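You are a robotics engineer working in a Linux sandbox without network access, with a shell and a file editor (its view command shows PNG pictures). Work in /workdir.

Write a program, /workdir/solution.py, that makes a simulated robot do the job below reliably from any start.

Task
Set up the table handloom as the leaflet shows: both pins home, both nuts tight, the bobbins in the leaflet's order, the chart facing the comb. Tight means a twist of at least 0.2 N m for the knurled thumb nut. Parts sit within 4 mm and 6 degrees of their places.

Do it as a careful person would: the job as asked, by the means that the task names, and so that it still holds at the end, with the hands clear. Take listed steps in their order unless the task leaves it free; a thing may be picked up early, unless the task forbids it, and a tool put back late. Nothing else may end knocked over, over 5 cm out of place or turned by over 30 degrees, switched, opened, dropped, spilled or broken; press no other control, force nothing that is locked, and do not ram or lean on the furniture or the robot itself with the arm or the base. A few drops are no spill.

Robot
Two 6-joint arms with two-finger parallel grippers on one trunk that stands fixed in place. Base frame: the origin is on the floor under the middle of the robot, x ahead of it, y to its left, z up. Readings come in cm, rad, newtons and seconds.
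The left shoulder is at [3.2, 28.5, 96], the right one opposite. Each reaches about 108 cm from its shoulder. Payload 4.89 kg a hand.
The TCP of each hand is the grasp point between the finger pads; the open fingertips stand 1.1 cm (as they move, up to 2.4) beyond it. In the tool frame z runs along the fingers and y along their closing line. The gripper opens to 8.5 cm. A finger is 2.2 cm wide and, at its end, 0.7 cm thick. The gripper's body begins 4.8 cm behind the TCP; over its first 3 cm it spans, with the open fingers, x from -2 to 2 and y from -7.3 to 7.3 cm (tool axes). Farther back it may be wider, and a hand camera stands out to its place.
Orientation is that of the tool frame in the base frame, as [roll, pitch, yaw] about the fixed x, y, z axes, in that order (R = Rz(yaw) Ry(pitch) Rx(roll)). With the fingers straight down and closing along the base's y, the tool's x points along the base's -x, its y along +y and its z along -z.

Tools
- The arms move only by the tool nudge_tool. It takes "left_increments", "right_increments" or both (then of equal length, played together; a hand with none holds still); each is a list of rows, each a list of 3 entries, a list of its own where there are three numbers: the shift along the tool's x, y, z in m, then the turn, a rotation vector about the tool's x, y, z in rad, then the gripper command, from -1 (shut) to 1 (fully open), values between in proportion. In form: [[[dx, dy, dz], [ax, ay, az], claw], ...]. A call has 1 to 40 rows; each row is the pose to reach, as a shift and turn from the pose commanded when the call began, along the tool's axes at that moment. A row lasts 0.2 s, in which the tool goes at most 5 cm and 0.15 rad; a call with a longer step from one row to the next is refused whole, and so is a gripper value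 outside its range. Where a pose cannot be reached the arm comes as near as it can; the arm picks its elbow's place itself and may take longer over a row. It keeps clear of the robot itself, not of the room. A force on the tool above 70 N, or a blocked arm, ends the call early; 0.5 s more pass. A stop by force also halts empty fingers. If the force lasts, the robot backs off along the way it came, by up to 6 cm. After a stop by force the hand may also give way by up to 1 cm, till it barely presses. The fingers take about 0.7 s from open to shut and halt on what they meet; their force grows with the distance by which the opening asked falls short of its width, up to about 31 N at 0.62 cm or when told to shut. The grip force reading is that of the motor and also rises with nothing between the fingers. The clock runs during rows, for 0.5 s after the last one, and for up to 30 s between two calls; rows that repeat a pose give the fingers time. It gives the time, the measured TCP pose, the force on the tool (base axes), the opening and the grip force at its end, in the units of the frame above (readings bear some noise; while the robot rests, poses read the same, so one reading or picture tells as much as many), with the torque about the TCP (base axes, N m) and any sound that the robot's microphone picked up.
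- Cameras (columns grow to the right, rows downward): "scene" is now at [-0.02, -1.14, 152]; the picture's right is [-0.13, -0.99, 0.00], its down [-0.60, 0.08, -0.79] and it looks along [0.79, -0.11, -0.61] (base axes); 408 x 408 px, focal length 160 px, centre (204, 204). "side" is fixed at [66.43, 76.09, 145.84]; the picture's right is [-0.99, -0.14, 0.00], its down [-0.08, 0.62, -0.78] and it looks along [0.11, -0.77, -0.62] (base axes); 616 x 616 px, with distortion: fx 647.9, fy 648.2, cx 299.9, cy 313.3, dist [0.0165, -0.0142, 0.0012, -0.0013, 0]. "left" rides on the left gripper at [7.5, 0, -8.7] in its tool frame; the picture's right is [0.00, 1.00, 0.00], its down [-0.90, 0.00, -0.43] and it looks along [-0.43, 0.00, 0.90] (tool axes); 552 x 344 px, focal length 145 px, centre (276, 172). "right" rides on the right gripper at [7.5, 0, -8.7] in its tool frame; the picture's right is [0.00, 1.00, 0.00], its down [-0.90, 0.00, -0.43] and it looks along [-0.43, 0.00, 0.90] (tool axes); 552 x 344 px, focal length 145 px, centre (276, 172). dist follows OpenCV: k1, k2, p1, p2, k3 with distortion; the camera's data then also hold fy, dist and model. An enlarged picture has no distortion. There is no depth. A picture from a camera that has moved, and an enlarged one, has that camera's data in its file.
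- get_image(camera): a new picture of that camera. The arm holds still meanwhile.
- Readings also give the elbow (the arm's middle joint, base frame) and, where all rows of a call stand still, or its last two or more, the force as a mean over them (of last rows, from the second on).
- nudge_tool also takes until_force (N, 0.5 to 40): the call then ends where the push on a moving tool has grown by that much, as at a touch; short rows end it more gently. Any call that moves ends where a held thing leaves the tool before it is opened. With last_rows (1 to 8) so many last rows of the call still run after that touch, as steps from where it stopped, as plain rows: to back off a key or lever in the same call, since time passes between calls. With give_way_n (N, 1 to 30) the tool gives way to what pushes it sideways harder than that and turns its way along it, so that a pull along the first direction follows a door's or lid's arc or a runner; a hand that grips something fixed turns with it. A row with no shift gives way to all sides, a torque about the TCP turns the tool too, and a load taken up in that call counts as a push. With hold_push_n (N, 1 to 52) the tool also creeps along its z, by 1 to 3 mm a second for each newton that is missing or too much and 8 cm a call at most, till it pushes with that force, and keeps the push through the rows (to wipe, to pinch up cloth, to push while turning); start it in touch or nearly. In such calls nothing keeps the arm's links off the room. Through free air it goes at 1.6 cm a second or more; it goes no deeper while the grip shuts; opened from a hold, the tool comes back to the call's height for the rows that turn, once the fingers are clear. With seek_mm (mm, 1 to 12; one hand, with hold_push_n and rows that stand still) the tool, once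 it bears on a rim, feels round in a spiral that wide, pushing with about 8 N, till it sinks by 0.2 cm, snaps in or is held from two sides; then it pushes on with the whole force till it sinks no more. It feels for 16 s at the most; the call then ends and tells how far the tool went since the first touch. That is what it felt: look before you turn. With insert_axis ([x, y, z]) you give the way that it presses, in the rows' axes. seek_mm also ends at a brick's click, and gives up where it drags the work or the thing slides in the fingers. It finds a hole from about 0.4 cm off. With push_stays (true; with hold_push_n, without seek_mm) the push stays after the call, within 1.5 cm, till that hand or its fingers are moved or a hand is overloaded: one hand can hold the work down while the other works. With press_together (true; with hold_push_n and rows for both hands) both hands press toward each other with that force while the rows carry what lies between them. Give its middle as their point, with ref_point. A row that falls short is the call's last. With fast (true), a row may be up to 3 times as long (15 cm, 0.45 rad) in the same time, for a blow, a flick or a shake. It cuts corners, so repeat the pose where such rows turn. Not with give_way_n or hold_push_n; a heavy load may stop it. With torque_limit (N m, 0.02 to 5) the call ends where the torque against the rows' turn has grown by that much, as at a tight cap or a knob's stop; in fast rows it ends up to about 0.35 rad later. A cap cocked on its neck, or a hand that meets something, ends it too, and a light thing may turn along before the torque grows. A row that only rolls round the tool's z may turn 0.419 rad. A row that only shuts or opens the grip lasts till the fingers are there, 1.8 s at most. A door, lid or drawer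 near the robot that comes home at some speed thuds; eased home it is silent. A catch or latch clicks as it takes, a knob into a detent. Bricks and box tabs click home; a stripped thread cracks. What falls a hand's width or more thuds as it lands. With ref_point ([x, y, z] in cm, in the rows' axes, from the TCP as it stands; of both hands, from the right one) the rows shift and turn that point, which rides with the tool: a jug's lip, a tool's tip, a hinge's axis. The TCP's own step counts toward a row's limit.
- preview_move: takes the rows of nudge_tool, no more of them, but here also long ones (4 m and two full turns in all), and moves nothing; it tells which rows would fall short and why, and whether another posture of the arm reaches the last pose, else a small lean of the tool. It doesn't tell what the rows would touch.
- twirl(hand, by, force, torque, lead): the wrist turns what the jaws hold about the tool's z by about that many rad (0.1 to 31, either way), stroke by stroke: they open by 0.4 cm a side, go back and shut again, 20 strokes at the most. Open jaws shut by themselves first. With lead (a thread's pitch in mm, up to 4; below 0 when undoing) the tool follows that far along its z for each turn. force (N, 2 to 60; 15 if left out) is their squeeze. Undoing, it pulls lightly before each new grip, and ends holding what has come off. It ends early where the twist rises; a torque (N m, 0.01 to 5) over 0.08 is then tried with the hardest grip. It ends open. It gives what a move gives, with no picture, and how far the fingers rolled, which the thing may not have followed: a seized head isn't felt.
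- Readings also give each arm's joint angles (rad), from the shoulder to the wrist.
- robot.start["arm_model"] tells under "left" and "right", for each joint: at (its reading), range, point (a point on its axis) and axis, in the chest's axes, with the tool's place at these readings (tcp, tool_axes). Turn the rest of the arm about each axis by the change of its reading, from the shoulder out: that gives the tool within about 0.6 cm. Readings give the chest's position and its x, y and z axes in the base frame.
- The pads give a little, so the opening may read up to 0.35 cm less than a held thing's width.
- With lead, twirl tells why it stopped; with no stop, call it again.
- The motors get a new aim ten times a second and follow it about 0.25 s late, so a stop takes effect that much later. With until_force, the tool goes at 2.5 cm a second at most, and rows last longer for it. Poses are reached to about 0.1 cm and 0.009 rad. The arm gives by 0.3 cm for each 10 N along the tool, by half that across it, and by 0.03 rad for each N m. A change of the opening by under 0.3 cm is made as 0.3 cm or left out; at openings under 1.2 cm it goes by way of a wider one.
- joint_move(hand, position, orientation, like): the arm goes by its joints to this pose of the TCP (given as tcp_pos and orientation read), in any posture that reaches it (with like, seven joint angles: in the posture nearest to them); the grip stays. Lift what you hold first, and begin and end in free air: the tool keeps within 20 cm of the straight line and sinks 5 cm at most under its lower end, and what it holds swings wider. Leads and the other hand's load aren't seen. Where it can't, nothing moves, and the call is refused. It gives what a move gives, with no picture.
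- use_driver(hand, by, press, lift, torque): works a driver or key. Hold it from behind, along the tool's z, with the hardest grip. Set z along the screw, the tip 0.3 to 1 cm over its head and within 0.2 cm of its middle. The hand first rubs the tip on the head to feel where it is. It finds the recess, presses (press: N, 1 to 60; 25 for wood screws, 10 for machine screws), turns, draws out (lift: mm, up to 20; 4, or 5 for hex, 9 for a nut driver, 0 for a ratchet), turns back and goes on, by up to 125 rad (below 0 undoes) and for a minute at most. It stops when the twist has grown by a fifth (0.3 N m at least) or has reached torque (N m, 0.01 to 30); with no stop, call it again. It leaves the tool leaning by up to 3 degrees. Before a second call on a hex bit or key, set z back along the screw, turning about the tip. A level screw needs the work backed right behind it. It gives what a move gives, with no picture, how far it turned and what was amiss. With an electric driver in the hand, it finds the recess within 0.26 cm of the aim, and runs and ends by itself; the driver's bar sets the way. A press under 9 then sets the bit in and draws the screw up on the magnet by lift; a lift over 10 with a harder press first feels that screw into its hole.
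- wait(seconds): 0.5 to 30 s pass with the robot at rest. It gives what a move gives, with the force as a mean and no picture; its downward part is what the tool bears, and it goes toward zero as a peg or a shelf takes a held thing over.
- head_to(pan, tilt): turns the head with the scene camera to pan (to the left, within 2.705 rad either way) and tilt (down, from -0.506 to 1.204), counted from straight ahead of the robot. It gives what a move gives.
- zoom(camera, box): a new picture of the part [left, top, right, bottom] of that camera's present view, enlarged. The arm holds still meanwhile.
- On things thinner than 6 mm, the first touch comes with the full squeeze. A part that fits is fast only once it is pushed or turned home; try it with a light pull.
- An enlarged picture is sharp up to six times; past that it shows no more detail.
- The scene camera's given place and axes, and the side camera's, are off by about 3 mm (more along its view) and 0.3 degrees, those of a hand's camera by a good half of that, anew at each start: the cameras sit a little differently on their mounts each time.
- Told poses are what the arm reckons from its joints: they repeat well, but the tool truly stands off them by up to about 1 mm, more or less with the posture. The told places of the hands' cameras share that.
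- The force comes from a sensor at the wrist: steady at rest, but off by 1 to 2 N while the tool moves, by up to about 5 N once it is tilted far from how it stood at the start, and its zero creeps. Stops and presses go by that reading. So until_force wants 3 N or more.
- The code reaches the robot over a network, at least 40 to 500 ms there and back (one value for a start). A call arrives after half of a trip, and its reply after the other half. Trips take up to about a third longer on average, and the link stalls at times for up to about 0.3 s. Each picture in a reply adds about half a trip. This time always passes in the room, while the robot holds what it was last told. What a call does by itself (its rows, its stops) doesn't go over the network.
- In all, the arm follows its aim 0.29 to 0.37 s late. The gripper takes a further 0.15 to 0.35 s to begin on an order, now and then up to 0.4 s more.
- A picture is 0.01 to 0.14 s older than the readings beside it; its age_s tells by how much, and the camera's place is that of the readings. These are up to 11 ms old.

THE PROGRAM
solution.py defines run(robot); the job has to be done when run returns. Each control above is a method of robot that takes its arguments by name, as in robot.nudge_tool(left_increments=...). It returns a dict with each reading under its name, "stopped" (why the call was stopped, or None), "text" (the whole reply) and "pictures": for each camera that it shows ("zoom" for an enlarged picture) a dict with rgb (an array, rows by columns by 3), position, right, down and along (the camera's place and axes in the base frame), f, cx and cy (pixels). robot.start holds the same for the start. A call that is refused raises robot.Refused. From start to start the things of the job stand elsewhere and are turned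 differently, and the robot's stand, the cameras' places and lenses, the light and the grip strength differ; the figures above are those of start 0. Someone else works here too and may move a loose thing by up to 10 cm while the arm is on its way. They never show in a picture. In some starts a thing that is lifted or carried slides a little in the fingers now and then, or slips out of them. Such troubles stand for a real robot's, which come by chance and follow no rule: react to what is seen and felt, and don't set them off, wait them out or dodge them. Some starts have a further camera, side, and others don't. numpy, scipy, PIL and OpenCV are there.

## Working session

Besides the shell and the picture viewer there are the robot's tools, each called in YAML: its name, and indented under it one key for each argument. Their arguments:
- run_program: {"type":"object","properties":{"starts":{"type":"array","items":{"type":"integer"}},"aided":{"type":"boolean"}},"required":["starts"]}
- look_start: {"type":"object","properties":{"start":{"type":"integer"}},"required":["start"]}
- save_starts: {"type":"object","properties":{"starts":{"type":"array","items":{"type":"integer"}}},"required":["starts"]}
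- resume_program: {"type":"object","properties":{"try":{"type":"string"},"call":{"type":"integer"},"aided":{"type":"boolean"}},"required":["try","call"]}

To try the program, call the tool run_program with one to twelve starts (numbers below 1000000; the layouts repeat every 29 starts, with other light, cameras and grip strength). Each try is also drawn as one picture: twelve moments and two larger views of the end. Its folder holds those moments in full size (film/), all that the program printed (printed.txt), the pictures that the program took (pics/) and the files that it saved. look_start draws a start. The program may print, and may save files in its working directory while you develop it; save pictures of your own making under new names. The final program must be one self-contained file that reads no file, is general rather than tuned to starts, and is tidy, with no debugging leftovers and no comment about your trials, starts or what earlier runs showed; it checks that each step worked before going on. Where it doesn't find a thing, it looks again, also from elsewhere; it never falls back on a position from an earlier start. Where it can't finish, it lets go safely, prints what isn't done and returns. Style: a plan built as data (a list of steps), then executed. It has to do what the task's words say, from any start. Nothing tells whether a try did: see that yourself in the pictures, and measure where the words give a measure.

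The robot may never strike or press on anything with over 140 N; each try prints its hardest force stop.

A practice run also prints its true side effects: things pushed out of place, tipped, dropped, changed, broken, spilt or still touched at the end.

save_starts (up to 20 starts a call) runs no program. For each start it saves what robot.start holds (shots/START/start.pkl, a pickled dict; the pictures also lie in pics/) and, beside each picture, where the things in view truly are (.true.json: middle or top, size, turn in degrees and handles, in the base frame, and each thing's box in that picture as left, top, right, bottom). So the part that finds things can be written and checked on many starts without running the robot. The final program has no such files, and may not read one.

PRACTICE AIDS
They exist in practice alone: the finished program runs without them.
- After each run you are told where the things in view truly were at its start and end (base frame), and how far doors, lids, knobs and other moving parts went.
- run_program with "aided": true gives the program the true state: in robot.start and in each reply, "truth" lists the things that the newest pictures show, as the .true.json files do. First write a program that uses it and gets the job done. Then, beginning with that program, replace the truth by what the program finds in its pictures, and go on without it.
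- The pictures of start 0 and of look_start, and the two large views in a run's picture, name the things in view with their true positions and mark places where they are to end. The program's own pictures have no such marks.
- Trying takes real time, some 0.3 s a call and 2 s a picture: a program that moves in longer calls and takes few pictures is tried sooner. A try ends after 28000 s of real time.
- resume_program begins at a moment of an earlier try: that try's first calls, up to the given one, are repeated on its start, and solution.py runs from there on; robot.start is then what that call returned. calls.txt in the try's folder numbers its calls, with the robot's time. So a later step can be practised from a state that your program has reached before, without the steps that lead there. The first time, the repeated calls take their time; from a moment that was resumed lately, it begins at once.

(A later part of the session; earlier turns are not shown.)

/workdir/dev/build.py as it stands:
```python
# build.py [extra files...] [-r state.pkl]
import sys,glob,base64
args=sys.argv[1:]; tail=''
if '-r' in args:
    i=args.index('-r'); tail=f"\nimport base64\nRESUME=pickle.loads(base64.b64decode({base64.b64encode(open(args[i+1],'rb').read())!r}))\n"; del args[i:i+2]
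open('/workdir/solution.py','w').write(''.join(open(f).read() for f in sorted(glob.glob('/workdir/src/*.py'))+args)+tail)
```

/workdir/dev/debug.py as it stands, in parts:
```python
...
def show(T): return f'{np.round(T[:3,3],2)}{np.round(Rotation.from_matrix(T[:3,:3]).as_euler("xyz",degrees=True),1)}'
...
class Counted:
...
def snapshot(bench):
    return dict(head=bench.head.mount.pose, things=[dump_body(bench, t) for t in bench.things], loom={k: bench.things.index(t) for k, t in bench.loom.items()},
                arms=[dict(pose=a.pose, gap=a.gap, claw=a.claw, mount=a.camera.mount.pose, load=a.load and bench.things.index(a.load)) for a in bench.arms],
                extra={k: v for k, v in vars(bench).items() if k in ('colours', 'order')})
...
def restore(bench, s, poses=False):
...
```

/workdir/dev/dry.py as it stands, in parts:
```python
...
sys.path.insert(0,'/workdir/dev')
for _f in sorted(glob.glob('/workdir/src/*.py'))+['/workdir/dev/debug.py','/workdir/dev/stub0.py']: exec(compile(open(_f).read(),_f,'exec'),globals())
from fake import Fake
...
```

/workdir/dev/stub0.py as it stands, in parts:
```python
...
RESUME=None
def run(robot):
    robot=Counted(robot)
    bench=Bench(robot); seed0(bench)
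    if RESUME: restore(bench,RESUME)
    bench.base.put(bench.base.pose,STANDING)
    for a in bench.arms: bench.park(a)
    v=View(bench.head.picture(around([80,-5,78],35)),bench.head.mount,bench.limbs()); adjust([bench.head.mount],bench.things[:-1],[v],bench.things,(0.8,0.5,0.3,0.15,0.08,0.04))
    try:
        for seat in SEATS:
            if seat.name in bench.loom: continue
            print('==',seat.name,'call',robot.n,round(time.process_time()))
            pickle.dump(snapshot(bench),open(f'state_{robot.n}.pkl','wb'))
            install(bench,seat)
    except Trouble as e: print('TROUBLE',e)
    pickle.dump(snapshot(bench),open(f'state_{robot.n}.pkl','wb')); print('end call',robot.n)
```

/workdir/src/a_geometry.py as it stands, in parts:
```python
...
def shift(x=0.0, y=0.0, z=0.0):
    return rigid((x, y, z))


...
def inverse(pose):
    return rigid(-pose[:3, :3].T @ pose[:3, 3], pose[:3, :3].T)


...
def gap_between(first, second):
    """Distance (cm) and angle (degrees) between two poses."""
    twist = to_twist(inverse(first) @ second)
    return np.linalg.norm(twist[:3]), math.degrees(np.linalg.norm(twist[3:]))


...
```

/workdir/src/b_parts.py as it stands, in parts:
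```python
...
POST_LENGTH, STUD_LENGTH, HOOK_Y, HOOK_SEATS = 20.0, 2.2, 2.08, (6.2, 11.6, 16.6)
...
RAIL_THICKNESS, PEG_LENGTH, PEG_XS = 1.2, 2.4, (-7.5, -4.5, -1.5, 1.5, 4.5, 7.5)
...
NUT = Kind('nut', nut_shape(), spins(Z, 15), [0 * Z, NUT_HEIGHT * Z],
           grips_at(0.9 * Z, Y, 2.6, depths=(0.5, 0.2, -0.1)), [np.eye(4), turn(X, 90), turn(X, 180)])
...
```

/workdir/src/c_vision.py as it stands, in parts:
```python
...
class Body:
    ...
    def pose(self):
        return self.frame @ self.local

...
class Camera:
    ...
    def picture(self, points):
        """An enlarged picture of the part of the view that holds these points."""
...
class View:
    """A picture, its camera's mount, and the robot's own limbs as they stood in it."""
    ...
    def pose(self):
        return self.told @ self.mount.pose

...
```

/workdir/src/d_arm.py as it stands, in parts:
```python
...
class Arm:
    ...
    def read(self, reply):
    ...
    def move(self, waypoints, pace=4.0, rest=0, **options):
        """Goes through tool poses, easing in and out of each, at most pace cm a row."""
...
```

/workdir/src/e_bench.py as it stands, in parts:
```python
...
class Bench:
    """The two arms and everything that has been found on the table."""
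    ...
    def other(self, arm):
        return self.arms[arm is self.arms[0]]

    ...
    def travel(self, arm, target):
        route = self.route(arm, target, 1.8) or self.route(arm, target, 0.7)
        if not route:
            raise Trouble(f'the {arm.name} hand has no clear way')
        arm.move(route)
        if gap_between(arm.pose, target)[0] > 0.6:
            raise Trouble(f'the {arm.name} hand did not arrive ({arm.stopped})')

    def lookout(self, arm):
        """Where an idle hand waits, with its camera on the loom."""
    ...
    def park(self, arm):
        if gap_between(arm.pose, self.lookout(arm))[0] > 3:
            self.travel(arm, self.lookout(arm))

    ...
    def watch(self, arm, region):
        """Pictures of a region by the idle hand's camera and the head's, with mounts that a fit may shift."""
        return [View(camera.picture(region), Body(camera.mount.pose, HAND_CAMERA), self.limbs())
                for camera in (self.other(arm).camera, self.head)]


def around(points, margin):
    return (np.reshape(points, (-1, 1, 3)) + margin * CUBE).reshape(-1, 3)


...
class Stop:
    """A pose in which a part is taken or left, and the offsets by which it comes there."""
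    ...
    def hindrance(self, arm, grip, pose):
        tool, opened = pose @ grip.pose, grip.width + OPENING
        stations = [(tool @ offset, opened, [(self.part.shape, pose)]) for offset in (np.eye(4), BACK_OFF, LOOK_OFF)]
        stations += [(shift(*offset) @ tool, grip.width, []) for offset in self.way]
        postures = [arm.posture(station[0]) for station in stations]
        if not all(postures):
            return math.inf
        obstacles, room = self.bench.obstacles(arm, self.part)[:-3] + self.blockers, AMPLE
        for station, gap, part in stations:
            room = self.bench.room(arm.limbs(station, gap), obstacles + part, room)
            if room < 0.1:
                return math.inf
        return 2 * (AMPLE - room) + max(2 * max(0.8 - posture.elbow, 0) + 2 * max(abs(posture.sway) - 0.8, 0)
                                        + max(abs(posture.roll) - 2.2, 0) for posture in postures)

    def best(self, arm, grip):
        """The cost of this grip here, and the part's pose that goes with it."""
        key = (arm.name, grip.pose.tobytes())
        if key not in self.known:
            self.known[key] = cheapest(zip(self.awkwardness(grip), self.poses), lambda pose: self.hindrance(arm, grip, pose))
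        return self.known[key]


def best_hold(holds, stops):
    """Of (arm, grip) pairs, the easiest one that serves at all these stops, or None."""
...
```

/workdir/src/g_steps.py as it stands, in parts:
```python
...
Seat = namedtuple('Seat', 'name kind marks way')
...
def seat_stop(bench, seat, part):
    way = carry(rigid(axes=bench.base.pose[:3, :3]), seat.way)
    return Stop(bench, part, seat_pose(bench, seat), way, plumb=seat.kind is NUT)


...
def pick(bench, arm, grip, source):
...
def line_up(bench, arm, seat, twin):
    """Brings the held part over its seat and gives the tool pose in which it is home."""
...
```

resume_program:
  try: "009_start0"
  call: 76
  aided: true

```text
start 0: the program ran to its end; ended at 305 s after 68 calls; force stops 0; side effects: table loom rod1 is still touched; picture: runs/010_start0/film.png
truly, at the start (base frame, cm): loom base middle [80.5, -7.0, 76.6], turned -90.0 degrees; locking pin middle [68.1, 30.1, 75.4], turned -5.0 degrees; loom upright middle [89.7, 17.3, 85.7], turned -95.0 degrees; locking pin middle [67.0, 16.7, 75.4], turned -5.0 degrees; loom upright middle [90.7, 30.3, 85.7], turned -95.0 degrees; warp beam middle [80.1, -33.9, 76.7], turned 5.0 degrees; warp beam middle [80.5, -38.9, 76.7], turned 5.0 degrees; head rail middle [85.1, -28.7, 77.4], turned 1.0 degrees; heddle rod middle [88.6, -49.2, 75.9], turned -159.0 degrees; red wool bobbin middle [73.7, 20.9, 76.4], turned -95.0 degrees; blue wool bobbin middle [73.3, 16.6, 76.4], turned -95.0 degrees; yellow wool bobbin middle [74.4, 29.7, 76.4], turned -95.0 degrees; cream wool bobbin middle [74.8, 34.1, 76.4], turned -95.0 degrees; green wool bobbin middle [73.0, 12.2, 76.4], turned -95.0 degrees; black wool bobbin middle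 [74.1, 25.3, 76.4], turned -95.0 degrees; carpet chart middle [82.0, 28.5, 79.6], turned -95.0 degrees
truly, at the end (base frame, cm): loom base middle [80.5, -7.0, 76.6], turned -90.0 degrees; locking pin middle [79.6, -17.5, 77.3], turned -90.0 degrees; loom upright middle [80.5, 3.5, 86.9], turned -89.0 degrees; locking pin middle [79.6, 3.4, 77.3], turned -90.0 degrees; loom upright middle [80.5, -17.5, 86.9], turned -89.0 degrees; warp beam middle [78.4, -7.1, 82.5], turned -90.0 degrees; warp beam middle [79.6, -38.5, 76.7], turned 8.0 degrees; head rail middle [83.5, -27.7, 77.4], turned 5.0 degrees; heddle rod middle [84.3, -6.9, 90.6], turned 91.0 degrees; red wool bobbin middle [73.7, 20.9, 76.4], turned -95.0 degrees; blue wool bobbin middle [73.3, 16.6, 76.4], turned -95.0 degrees; yellow wool bobbin middle [74.4, 29.7, 76.4], turned -95.0 degrees; cream wool bobbin middle [74.8, 34.1, 76.4], turned -95.0 degrees; green wool bobbin middle [73.0, 12.2, 76.4], turned -95.0 degrees; black wool bobbin middle [74.1, 25.3, 76.4], turned -95.0 degrees; carpet chart middle [86.0, -7.0, 80.8], turned -90.0 degrees
ow lies on the row's line, as far along as the tool got
short 0.021032029158466012
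  fit4 base 0.56 d[-0.01 -0.06  0.05][ 0.  -0.  -0.2]; chart 0.57 d[ 0.   -0.06  0.1 ][0.3 0.3 0.2]; cam 0.00 d[-0.09 -0.07 -0.22][0.  0.1 0.1]; cam 0.00 d[-0.06  0.06 -0.08][0. 0. 0.]
misplaced 0.07956896517420407
== lower beam call 23 3
  fit5 beam 0.84 d[-0.02  0.01  0.  ][-0.  0.  0.]
  t217.3 right -> [ 83.32 -33.62  78.28][-180.    -0.  -175.1] err[-0.04  0.02 -0.04] F[0.6 0.3 0.4] M[-0.03  0.09  0.  ] gap3.56 
  fit6 base 0.58 d[ 0.01 -0.02 -0.04][-0.   0.   0.1]; beam 0.76 d[ 0.13  0.08 -0.07][-0.2 -0.  -0. ]; upright 0.76 d[ 0.02 -0.01 -0.06][0.1 0.2 0.5]; upright 0.70 d[0.02 0.01 0.04][-0.   0.2 -0.2]; cam 0.00 d[ 0.1   0.04 -0.13][ 0.1  0.1 -0.2]; cam 0.00 d[ 0.03 -0.04  0.03][-0. -0.  0.]
  t234.6 right -> [ 78.03 -10.25  83.92][165.    0.3  90. ] err[-0.01 -0.06  0.1 ] F[0.  0.4 2.5] M[-0.14  0.   -0.04] gap2.13 
short -0.02334353683630706
  fit7 base 0.59 d[ 0.01 -0.01  0.02][ 0.1 -0.  -0.1]; beam 0.72 d[-0.03 -0.03 -0.02][ 0.1 -0.   0. ]; upright 0.78 d[0.01 0.01 0.03][ 0.1 -0.1  0. ]; upright 0.75 d[ 0.04 -0.02  0.01][ 0.1 -0.1  0.1]; cam 0.00 d[ 0.09 -0.01 -0.12][ 0.   0.1 -0.2]; cam 0.00 d[ 0.   -0.01  0.08][-0.  0. -0.]
misplaced 0.05392023868462763
== front rod call 42 5
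  fit8 rod 0.78 d[ 0.06  0.02 -0.05][-0.   0.  -0.1]
  t254.3 right -> [ 81.   -43.35  77.66][ 180.    -0.  -175.2] err[-0.04  0.1  -0.04] F[-0.1  0.2 -0.1] M[-0.01 -0.01  0.01] gap2.43 
  fit9 base 0.61 d[ 0.05 -0.03 -0.03][ 0. -0. -0.]; rod 0.76 d[0.12 0.09 0.03][-0.  -0.  -0.1]; upright 0.77 d[ 0.04 -0.03 -0.01][-0.   0.  -0.4]; upright 0.67 d[ 0.02 -0.03 -0.03][ 0.1 -0.1  0. ]; cam 0.00 d[ 0.1   0.04 -0.11][ 0.   0.  -0.1]; cam 0.00 d[-0.02 -0.02  0.06][-0.  0.  0.]
  t270.6 right -> [78.06 -7.12 89.23][164.9   0.1  90.1] err[0.02 0.   0.16] F[ 0.4 -0.3  3.1] M[-0.02  0.11 -0.01] gap0.97 
short 0.03919025176852988
  fit10 base 0.60 d[-0.04  0.04  0.01][0.  0.  0.1]; rod 0.72 d[-0.02  0.02 -0.01][-0.  0.  0.]; upright 0.78 d[-0.02  0.03 -0.  ][0.  0.  0.1]; upright 0.73 d[-0.03  0.04  0.01][-0.1  0.  -0. ]; cam 0.00 d[ 0.09  0.03 -0.11][ 0.1  0.1 -0.1]; cam 0.00 d[ 0.01 -0.04  0.07][-0.  0. -0.]
misplaced 0.025040697879988076
== back rod call 60 7
  fit11 rod 0.73 d[ 0.11  0.09 -0.03][-0.   0.  -0.5]
  t291.7 right -> [ 85.71 -50.23  77.49][ 180.    -0.  -159.5] err[-0.01  0.03 -0.01] F[0.6 1.1 1.3] M[-0.14  0.09 -0.01] gap2.35 
TROUBLE the right hand did not arrive (None)
end call 68
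```

```bash
cd /workdir; cut -c1-250 runs/010_start0/printed.txt | head -8; tail -8 runs/010_start0/calls.txt; ls runs/010_start0 runs/010_start0/film
```

```text
  fit1 cam 0.00 d[-0.34  0.25 -0.08][ 0.1  0.4 -0.2]
== chart call 6 1
  fit2 chart 0.67 d[-0.07 -0.09  0.01][-0.   0.   0.1]
  t178.5 left -> [82.1  29.15 84.43][-180.    30.    85.3] err[-0.03 -0.02  0.  ] F[-0.3 -1.7  0. ] M[ 0.21 -0.03 -0.02] gap1.76 
  fit3 base 0.61 d[ 0.06  0.08 -0.03][ 0.  -0.1  0.3]; chart 0.65 d[ 0.    0.16 -0.05][ 0.3  0.4 -0. ]; cam 0.00 d[-0.1   0.01 -0.11][ 0.1  0.1 -0.1]; cam 0.00 d[-0.05  0.03 -0.01][-0. -0. -0.]
  t194.0 left -> [86.2  -6.32 85.5 ][179.5  30.3  89.9] err[ 0.01 -0.04  0.14] F[-0.7 -1.7 -0.1] M[ 0.19 -0.1   0.03] gap0.41 stopped in row 9 (left hand): the force on the tool changed by as much as was asked; the commanded pose now lies on the row'
short 0.021032029158466012
  fit4 base 0.56 d[-0.01 -0.06  0.05][ 0.  -0.  -0.2]; chart 0.57 d[ 0.   -0.06  0.1 ][0.3 0.3 0.2]; cam 0.00 d[-0.09 -0.07 -0.22][0.  0.1 0.1]; cam 0.00 d[-0.06  0.06 -0.08][0. 0. 0.]
137 285.2 s nudge_tool
138 286.9 s nudge_tool
139 287.3 s zoom
140 288.8 s nudge_tool
141 291.7 s nudge_tool
142 294.0 s nudge_tool
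143 295.9 s nudge_tool
144 304.8 s nudge_tool
runs/010_start0:
calls.txt
film
film.png
fit001.jpg
fit001.pkl
fit002.jpg
fit002.pkl
fit003.jpg
fit003.pkl
fit004.jpg
fit004.pkl
fit005.jpg
fit005.pkl
fit006.jpg
fit006.pkl
fit007.jpg
fit007.pkl
fit008.jpg
fit008.pkl
fit009.jpg
fit009.pkl
fit010.jpg
fit010.pkl
fit011.jpg
fit011.pkl
pics
printed.txt
solution.py
state_23.pkl
state_42.pkl
state_6.pkl
state_60.pkl
state_68.pkl

runs/010_start0/film:
00_0s.png
01_20s.png
02_36s.png
03_57s.png
04_74s.png
05_95s.png
06_122s.png
07_152s.png
08_183s.png
09_219s.png
10_264s.png
11_305s.png
```

View /workdir/runs/010_start0/film.png

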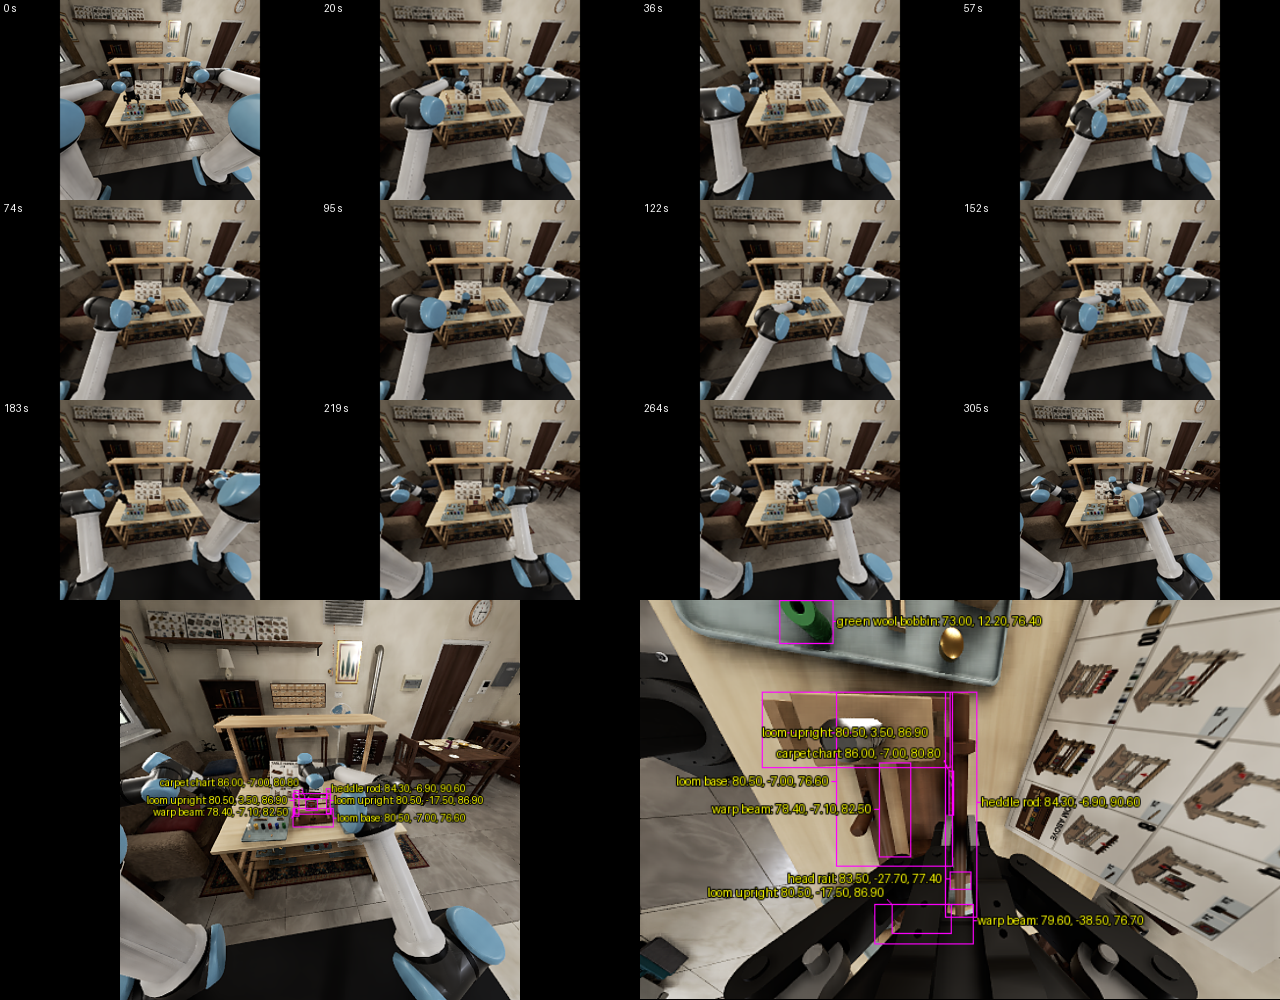

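```bash
cd /workdir && python3 - <<'E'
s=open('src/e_bench.py').read()
s=s.replace("for offset in self.way]\n        postures","for offset in [0 * Z, *self.way]]\n        postures")
s=s.replace('''        arm.move(route)
''','''        arm.move(route)
        if not arm.stopped and gap_between(arm.pose, target)[0] > 0.25:
            print('settle', arm.pose[:3, 3] - target[:3, 3])
            arm.move([target], pace=1.0)
''')
open('src/e_bench.py','w').write(s)
s=open('dev/stub0.py').read()
s=s.replace("    v=View(bench.head","    if not RESUME: v=View(bench.head")
s=s.replace("    for a in bench.arms: bench.park(a)","    for a in bench.arms*(not RESUME): bench.park(a)")
open('dev/stub0.py','w').write(s)
E
python3 dev/build.py dev/debug.py dev/stub0.py -r runs/010_start0/state_60.pkl
```

```text
(no output)
```

resume_program:
  try: "010_start0"
  call: 136
  aided: true

```text
start 0: the program ran to its end; ended at 394 s after 57 calls; force stops 0; side effects: none; picture: runs/011_start0/film.png
truly, at the start (base frame, cm): loom base middle [80.5, -7.0, 76.6], turned -90.0 degrees; locking pin middle [68.1, 30.1, 75.4], turned -5.0 degrees; loom upright middle [89.7, 17.3, 85.7], turned -95.0 degrees; locking pin middle [67.0, 16.7, 75.4], turned -5.0 degrees; loom upright middle [90.7, 30.3, 85.7], turned -95.0 degrees; warp beam middle [80.1, -33.9, 76.7], turned 5.0 degrees; warp beam middle [80.5, -38.9, 76.7], turned 5.0 degrees; head rail middle [85.1, -28.7, 77.4], turned 1.0 degrees; heddle rod middle [88.6, -49.2, 75.9], turned -159.0 degrees; red wool bobbin middle [73.7, 20.9, 76.4], turned -95.0 degrees; blue wool bobbin middle [73.3, 16.6, 76.4], turned -95.0 degrees; yellow wool bobbin middle [74.4, 29.7, 76.4], turned -95.0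 degrees; cream wool bobbin middle [74.8, 34.1, 76.4], turned -95.0 degrees; green wool bobbin middle [73.0, 12.2, 76.4], turned -95.0 degrees; black wool bobbin middle [74.1, 25.3, 76.4], turned -95.0 degrees; carpet chart middle [82.0, 28.5, 79.6], turned -95.0 degrees
truly, at the end (base frame, cm): loom base middle [80.5, -7.0, 76.6], turned -90.0 degrees; locking pin middle [79.6, -17.5, 77.3], turned -90.0 degrees; loom upright middle [80.5, 3.5, 86.9], turned -89.0 degrees; locking pin middle [79.6, 3.4, 77.3], turned -90.0 degrees; loom upright middle [80.5, -17.5, 86.9], turned -90.0 degrees; warp beam middle [78.4, -7.1, 82.5], turned -90.0 degrees; warp beam middle [78.4, -7.1, 92.9], turned -90.0 degrees; head rail middle [80.5, -7.0, 97.6], turned 90.0 degrees; heddle rod middle [82.6, -7.0, 87.9], turned 90.0 degrees; red wool bobbin middle [73.7, 20.9, 76.4], turned -95.0 degrees; blue wool bobbin middle [73.3, 16.6, 76.4], turned -95.0 degrees; yellow wool bobbin middle [74.4, 29.7, 76.4], turned -95.0 degrees; cream wool bobbin middle [74.8, 34.1, 76.4], turned -95.0 degrees; green wool bobbin middle [73.0, 12.2, 76.4], turned -95.0 degrees; black wool bobbin middle [74.1, 25.3, 76.4], turned -95.0 degrees; carpet chart middle [86.0, -7.0, 80.8], turned -90.0 degrees
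1]; cam 0.00 d[ 0.01  0.   -0.03][-0.  0. -0.]
  t314.6 right -> [ 82.07 -10.32  89.54][164.9  -0.3  90.1] err[0.06 0.08 0.13] F[-0.5  0.2  3.6] M[ 0.08 -0.08 -0.01] gap1.0 
short 0.017531626004920267
  fit3 base 0.63 d[0.01 0.01 0.03][-0.1  0.1  0. ]; rod 0.73 d[0.04 0.07 0.04][ 0.   0.1 -0.2]; upright 0.76 d[0.   0.   0.03][-0.1  0.1 -0.1]; upright 0.74 d[0.02 0.   0.04][0.  0.1 0.1]; cam 0.00 d[ 0.08 -0.   -0.13][ 0.1  0.  -0.1]; cam 0.00 d[ 0.05  0.02 -0.07][ 0.  -0.  -0.1]
misplaced 0.09676683997036255
== upper beam call 21 6
  fit4 beam 0.77 d[0.03 0.02 0.  ][ 0. -0. -0.]
  t335.4 right -> [ 80.6  -38.86  78.28][-180.     0.  -175.2] err[0.03 0.03 0.02] F[-0.4  0.6 -0.5] M[-0.08 -0.06 -0.01] gap3.65 
  fit5 base 0.60 d[ 0.02 -0.01 -0.04][-0. -0. -0.]; beam 0.76 d[ 0.12  0.09 -0.02][ 0.  -0.   0.1]; upright 0.78 d[ 0.02 -0.01 -0.04][-0.   0.  -0.1]; upright 0.72 d[ 0.03  0.   -0.04][ 0.  -0.1 -0. ]; cam 0.00 d[ 0.09  0.01 -0.11][ 0.1  0.  -0.1]; cam 0.00 d[ 0.03  0.02 -0.01][-0.  -0.  -0.1]
  t351.8 right -> [78.03 -7.15 94.3 ][164.9   0.2  89.9] err[ 0.03 -0.07  0.14] F[-0.2 -0.5  4.3] M[-0.03  0.07  0.03] gap2.16 
short 0.021249519670963595
  fit6 base 0.61 d[-0.02  0.04  0.04][ 0.1  0.  -0. ]; beam 0.70 d[-0.   -0.05  0.03][0.1 0.  0. ]; upright 0.74 d[-0.    0.05  0.04][0.1 0.  0.1]; upright 0.71 d[-0.03  0.04  0.04][-0.   0.1  0. ]; cam 0.00 d[ 0.06  0.06 -0.11][ 0.1  0.1 -0.1]; cam 0.00 d[ 0.02 -0.04 -0.  ][-0. -0. -0.]
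misplaced 0.09023437645543825
== head rail call 39 8
  fit7 head rail 0.74 d[-0.02  0.05 -0.  ][-0.   0.1 -0.1]
  t371.6 right -> [ 81.73 -28.68  77.71][-180.    14.9 -178.9] err[ 0.01  0.   -0.02] F[0.4 0.3 1. ] M[-0.04  0.06 -0.02] gap3.92 
  fit8 base 0.64 d[ 0.04 -0.08  0.  ][-0.1 -0.1 -0. ]; head rail 0.72 d[ 0.06 -0.07  0.01][ 0.  -0.1 -0.2]; upright 0.72 d[ 0.03 -0.07  0.  ][-0.  -0.1 -0.1]; upright 0.72 d[ 0.03 -0.08  0.  ][-0.1 -0.1  0. ]; cam 0.00 d[ 0.03  0.03 -0.06][ 0.1  0.  -0. ]; cam 0.00 d[ 0.05 -0.02 -0.03][-0.  0. -0.]
  t387.9 right -> [ 80.57 -10.34  97.76][-179.9   14.9  -89.9] err[-0.05  0.04  0.17] F[ 0.1 -1.3  5.8] M[0.08 0.12 0.02] gap2.59 
short 0.05036238613459707
  fit9 base 0.63 d[-0.   -0.01  0.01][-0.1 -0.1  0. ]; head rail 0.72 d[-0.01  0.04  0.03][-0.  -0.2 -0. ]; upright 0.68 d[-0.01 -0.01  0.  ][-0.1 -0.1  0.1]; upright 0.72 d[ 0.01 -0.02  0.01][ 0.  -0.  -0.2]; cam 0.00 d[ 0.08 -0.03 -0.07][ 0.  -0.  -0.1]; cam 0.00 d[ 0.04 -0.   -0.09][ 0.   0.  -0.1]
misplaced 0.06169625727539774
end call 57
```

```bash
cd /workdir && cat > dev/exp1.py <<'E'

def run(robot):
    robot=Counted(robot); bench=Bench(robot); restore(bench,RESUME)
    seat=Seat('left nut',NUT,[('left upright',(0,0,POST_LENGTH+RAIL_THICKNESS))],[(0,0,3.2),(0,0,1.4)])
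    part=[t for t in bench.things if t.kind is NUT][0]
    source, goal = Stop(bench, part, part.pose), seat_stop(bench, seat, part)
    arm,grip = best_hold([(arm, grip) for arm in bench.arms for grip in part.kind.grips], [source, goal])
    twin = inverse(goal.pose) @ goal.best(arm, grip)[1]
    pick(bench, arm, grip, source)
    home = line_up(bench, arm, seat, twin)
    arm.move([shift(z=1.4)@home],pace=.5)
    arm.move([shift(z=0.3)@home],pace=.12,until_force=4)
    print('home',show(home),'above',arm.pose[2,3]-home[2,3],'call',robot.n)
    pickle.dump(dict(snapshot(bench),home=home),open(f'state_{robot.n}.pkl','wb'))
    r=arm.read(robot.wait(seconds=0.5)); print(arm.force)
    top=[around(home[:3,3]-1.5*Z,2.5)]
    bench.watch(arm,top[0])
    for by in (1.0,3.0,6.0,6.0):
        r=arm.read(robot.twirl(hand=arm.name,by=by,lead=1.0,torque=0.3))
        print(r['text'].replace('\n',' | ')[:900]); print('above',arm.pose[2,3]-home[2,3],show(arm.pose))
        bench.other(arm).camera.picture(top[0])
E
python3 dev/build.py dev/debug.py dev/exp1.py -r runs/011_start0/state_57.pkl
```

```text
(no output)
```

resume_program:
  try: "011_start0"
  call: 193
  aided: true

```text
start 0: the program ran to its end; ended at 514 s after 28 calls; force stops 0; side effects: none; picture: runs/012_start0/film.png
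truly, at the start (base frame, cm): loom base middle [80.5, -7.0, 76.6], turned -90.0 degrees; locking pin middle [68.1, 30.1, 75.4], turned -5.0 degrees; loom upright middle [89.7, 17.3, 85.7], turned -95.0 degrees; locking pin middle [67.0, 16.7, 75.4], turned -5.0 degrees; loom upright middle [90.7, 30.3, 85.7], turned -95.0 degrees; warp beam middle [80.1, -33.9, 76.7], turned 5.0 degrees; warp beam middle [80.5, -38.9, 76.7], turned 5.0 degrees; head rail middle [85.1, -28.7, 77.4], turned 1.0 degrees; heddle rod middle [88.6, -49.2, 75.9], turned -159.0 degrees; red wool bobbin middle [73.7, 20.9, 76.4], turned -95.0 degrees; blue wool bobbin middle [73.3, 16.6, 76.4], turned -95.0 degrees; yellow wool bobbin middle [74.4, 29.7, 76.4], turned -95.0 degrees; cream wool bobbin middle [74.8, 34.1, 76.4], turned -95.0 degrees; green wool bobbin middle [73.0, 12.2, 76.4], turned -95.0 degrees; black wool bobbin middle [74.1, 25.3, 76.4], turned -95.0 degrees; carpet chart middle [82.0, 28.5, 79.6], turned -95.0 degrees
truly, at the end (base frame, cm): loom base middle [80.5, -7.0, 76.6], turned -90.0 degrees; locking pin middle [79.6, -17.5, 77.3], turned -90.0 degrees; loom upright middle [80.5, 3.5, 86.9], turned -91.0 degrees; locking pin middle [79.6, 3.4, 77.3], turned -90.0 degrees; loom upright middle [80.5, -17.6, 86.9], turned -90.0 degrees; warp beam middle [78.4, -7.1, 82.5], turned -90.0 degrees; warp beam middle [78.3, -7.1, 92.9], turned -90.0 degrees; head rail middle [80.6, -7.0, 97.6], turned 90.0 degrees; heddle rod middle [82.5, -7.0, 87.9], turned 90.0 degrees; red wool bobbin middle [73.7, 20.9, 76.4], turned -95.0 degrees; blue wool bobbin middle [73.3, 16.6, 76.4], turned -95.0 degrees; yellow wool bobbin middle [74.4, 29.7, 76.4], turned -95.0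 degrees; cream wool bobbin middle [74.8, 34.1, 76.4], turned -95.0 degrees; green wool bobbin middle [73.0, 12.2, 76.4], turned -95.0 degrees; black wool bobbin middle [74.1, 25.3, 76.4], turned -95.0 degrees; carpet chart middle [86.2, -7.0, 80.8], turned -90.0 degrees
ght_orientation: [2.604, 0.225, 3.006] | right_contact_force: [0.3, -1.1, 2.4] | right_mean force: [0.21, -1.1, 2.41] | right_wrist_torque: [-0.08, 0.1, 0.04] | right_finger_gap: 4.0 | right_finger_force: 0.0 | right_joint angles: [-0.565, 0.11, 0.0, 1.752, 1.819, 0.995, -0.503] | right_elbow: [10.3, -43.89, 138.21] | chest position: [0.01, 0.0, 95.99] | chest axes: [[1.0, 0.0, 0.0], [0.0, 1.0, 0.0], [0.0, 0.0, 1.0]] | head pan, tilt: [-0.133, 0.656] | fingers rolled: 3.002 | strokes: 2
above 0.5834821309542662 [ 80.4    3.63 100.69][179.2   0.2  41. ]
time_s: 484.3 | left_tcp_pos: [80.44, 3.69, 100.87] | left_orientation: [-3.136, 0.012, 0.955] | left_contact_force: [-0.6, -0.2, -0.5] | left_mean force: [-0.42, -0.18, -0.26] | left_wrist_torque: [0.02, -0.08, -0.01] | left_finger_gap: 4.08 | left_finger_force: 0.1 | left_joint angles: [0.312, 0.918, 0.0, 0.567, 1.477, 1.56, -1.874] | left_elbow: [37.9, 31.0, 121.8] | right_tcp_pos: [63.56, -47.01, 106.23] | right_orientation: [2.604, 0.225, 3.006] | right_contact_force: [0.0, -1.8, 2.8] | right_mean force: [-0.07, -1.92, 2.69] | right_wrist_torque: [-0.02, 0.08, 0.04] | right_finger_gap: 4.0 | right_finger_force: 0.0 | right_joint angles: [-0.565, 0.11, 0.0, 1.752, 1.819, 0.995, -0.503] | right_elbow: [10.3, -43.89, 138.21] | chest position: [0.01, 0.0, 95.99] | chest axes: [[1.0, 0.0, 0.0], [0.0, 1.0, 0.0], [0.0, 0.0, 1.0]] | head pan, tilt: [-0.133, 0.656] | fingers rolled: 6.004 | 
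above 0.763482130954273 [ 80.44   3.69 100.87][-179.7    0.7   54.7]
time_s: 513.4 | left_tcp_pos: [80.51, 3.65, 101.05] | left_orientation: [-3.122, 0.011, 1.238] | left_contact_force: [-0.6, -0.1, 0.2] | left_mean force: [-0.64, -0.19, -0.07] | left_wrist_torque: [0.0, -0.08, -0.01] | left_finger_gap: 4.08 | left_finger_force: 0.1 | left_joint angles: [0.312, 0.934, 0.0, 0.529, 1.443, 1.56, -1.593] | left_elbow: [38.31, 30.91, 121.29] | right_tcp_pos: [63.56, -47.01, 106.23] | right_orientation: [2.604, 0.225, 3.006] | right_contact_force: [0.6, -1.3, 2.6] | right_mean force: [0.57, -1.17, 2.6] | right_wrist_torque: [-0.08, 0.14, 0.08] | right_finger_gap: 4.0 | right_finger_force: 0.1 | right_joint angles: [-0.565, 0.11, 0.0, 1.752, 1.819, 0.995, -0.503] | right_elbow: [10.3, -43.89, 138.21] | chest position: [0.01, 0.0, 95.99] | chest axes: [[1.0, 0.0, 0.0], [0.0, 1.0, 0.0], [0.0, 0.0, 1.0]] | head pan, tilt: [-0.133, 0.656] | fingers rolled: 6.004 | s
above 0.9434821309542656 [ 80.51   3.65 101.05][-178.9    0.6   70.9]
```

```bash
cd /workdir; ls; wc -l src/*.py dev/*.py; cat runs/012_start0/printed.txt | cut -c1-600 | head -80
```

```text
dev
old
pics
runs
shots
solution.py
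src
start0
v
  204 src/a_geometry.py
  186 src/b_parts.py
  202 src/c_vision.py
  110 src/d_arm.py
  185 src/e_bench.py
  133 src/g_steps.py
    6 dev/build.py
  103 dev/debug.py
    9 dev/dry.py
   21 dev/exp1.py
   21 dev/fake.py
   41 dev/geo.py
   43 dev/lib.py
   17 dev/mont.py
   29 dev/probe2.py
   40 dev/probe_lib.py
   32 dev/stub0.py
   11 dev/summ.py
   16 dev/t1.py
   31 dev/t2.py
   13 dev/t3.py
   52 dev/t4.py
    9 dev/t5.py
   18 dev/t6.py
   23 dev/t7.py
    7 dev/t8.py
   14 dev/t9.py
 1576 total
  fit1 nut 0.60 d[-0.08  0.07  0.05][-0. -0.  0.]
  t411.3 left -> [87.68 24.12 77.71][-180.     0.   175.2] err[-0.04  0.08 -0.01] F[-0.6 -0.2  0.5] M[ 0.02 -0.09  0.01] gap4.0 
  fit2 base 0.60 d[-0.12  0.07 -0.  ][0.1 0.  0. ]; nut 0.68 d[-0.02  0.06 -0.07][ 0.8 -0.   0. ]; upright 0.76 d[-0.13  0.03  0.01][-0.1  0.   0. ]; cam 0.00 d[ 0.02 -0.04 -0.23][ 0.   0.  -0.1]; cam 0.00 d[ 0.06  0.01 -0.08][-0.  -0.  -0.1]
  t428.7 left -> [ 80.5    3.47 100.41][-179.8   -0.9  -89.9] err[-0.01 -0.03  0.33] F[-0.8 -0.5  0. ] M[ 0.05 -0.12  0.01] gap2.67 stopped in row 14 (left hand): the force on the tool changed by as much as was asked; the commanded pose now lies on the row's line, as far along as the tool got
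home [ 80.5    3.47 100.11][-179.8   -0.9  -89.9] above 0.6334821309542633 call 17
[-0.9  -0.22  0.48]
time_s: 437.7 | left_tcp_pos: [80.49, 3.54, 100.73] | left_orientation: [-3.126, -0.01, -2.567] | left_contact_force: [-0.5, -0.7, -0.3] | left_mean force: [-0.56, -0.55, -0.1] | left_wrist_torque: [0.08, -0.08, 0.0] | left_finger_gap: 4.13 | left_finger_force: 0.0 | left_joint angles: [0.311, 0.904, 0.0, 0.599, 1.51, 1.553, 0.887] | left_elbow: [37.6, 31.1, 122.29] | right_tcp_pos: [63.56, -47.01, 106.23] | right_orientation: [2.604, 0.225, 3.006] | right_contact_force: [0.2, -1.1, 2.5] | right_mean force: [0.18, -1.08, 2.41] | right_wrist_torque: [-0.1, 0.09, 0.03] | right_finger_gap: 4.0 | 
above 0.6234821309542724 [ 80.49   3.54 100.73][-179.1   -0.6 -147.1]
time_s: 447.5 | left_tcp_pos: [80.4, 3.63, 100.69] | left_orientation: [3.128, 0.004, 0.715] | left_contact_force: [-0.9, 0.0, 0.5] | left_mean force: [-0.81, 0.0, 0.69] | left_wrist_torque: [0.01, -0.12, 0.0] | left_finger_gap: 4.13 | left_finger_force: 0.1 | left_joint angles: [0.312, 0.897, 0.0, 0.616, 1.522, 1.56, -2.114] | left_elbow: [37.4, 31.09, 122.51] | right_tcp_pos: [63.56, -47.01, 106.23] | right_orientation: [2.604, 0.225, 3.006] | right_contact_force: [0.3, -1.1, 2.4] | right_mean force: [0.21, -1.1, 2.41] | right_wrist_torque: [-0.08, 0.1, 0.04] | right_finger_gap: 4.0 | right_
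above 0.5834821309542662 [ 80.4    3.63 100.69][179.2   0.2  41. ]
time_s: 484.3 | left_tcp_pos: [80.44, 3.69, 100.87] | left_orientation: [-3.136, 0.012, 0.955] | left_contact_force: [-0.6, -0.2, -0.5] | left_mean force: [-0.42, -0.18, -0.26] | left_wrist_torque: [0.02, -0.08, -0.01] | left_finger_gap: 4.08 | left_finger_force: 0.1 | left_joint angles: [0.312, 0.918, 0.0, 0.567, 1.477, 1.56, -1.874] | left_elbow: [37.9, 31.0, 121.8] | right_tcp_pos: [63.56, -47.01, 106.23] | right_orientation: [2.604, 0.225, 3.006] | right_contact_force: [0.0, -1.8, 2.8] | right_mean force: [-0.07, -1.92, 2.69] | right_wrist_torque: [-0.02, 0.08, 0.04] | right_finger_gap: 4.
above 0.763482130954273 [ 80.44   3.69 100.87][-179.7    0.7   54.7]
time_s: 513.4 | left_tcp_pos: [80.51, 3.65, 101.05] | left_orientation: [-3.122, 0.011, 1.238] | left_contact_force: [-0.6, -0.1, 0.2] | left_mean force: [-0.64, -0.19, -0.07] | left_wrist_torque: [0.0, -0.08, -0.01] | left_finger_gap: 4.08 | left_finger_force: 0.1 | left_joint angles: [0.312, 0.934, 0.0, 0.529, 1.443, 1.56, -1.593] | left_elbow: [38.31, 30.91, 121.29] | right_tcp_pos: [63.56, -47.01, 106.23] | right_orientation: [2.604, 0.225, 3.006] | right_contact_force: [0.6, -1.3, 2.6] | right_mean force: [0.57, -1.17, 2.6] | right_wrist_torque: [-0.08, 0.14, 0.08] | right_finger_gap: 4.0
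above 0.9434821309542656 [ 80.51   3.65 101.05][-178.9    0.6   70.9]
```

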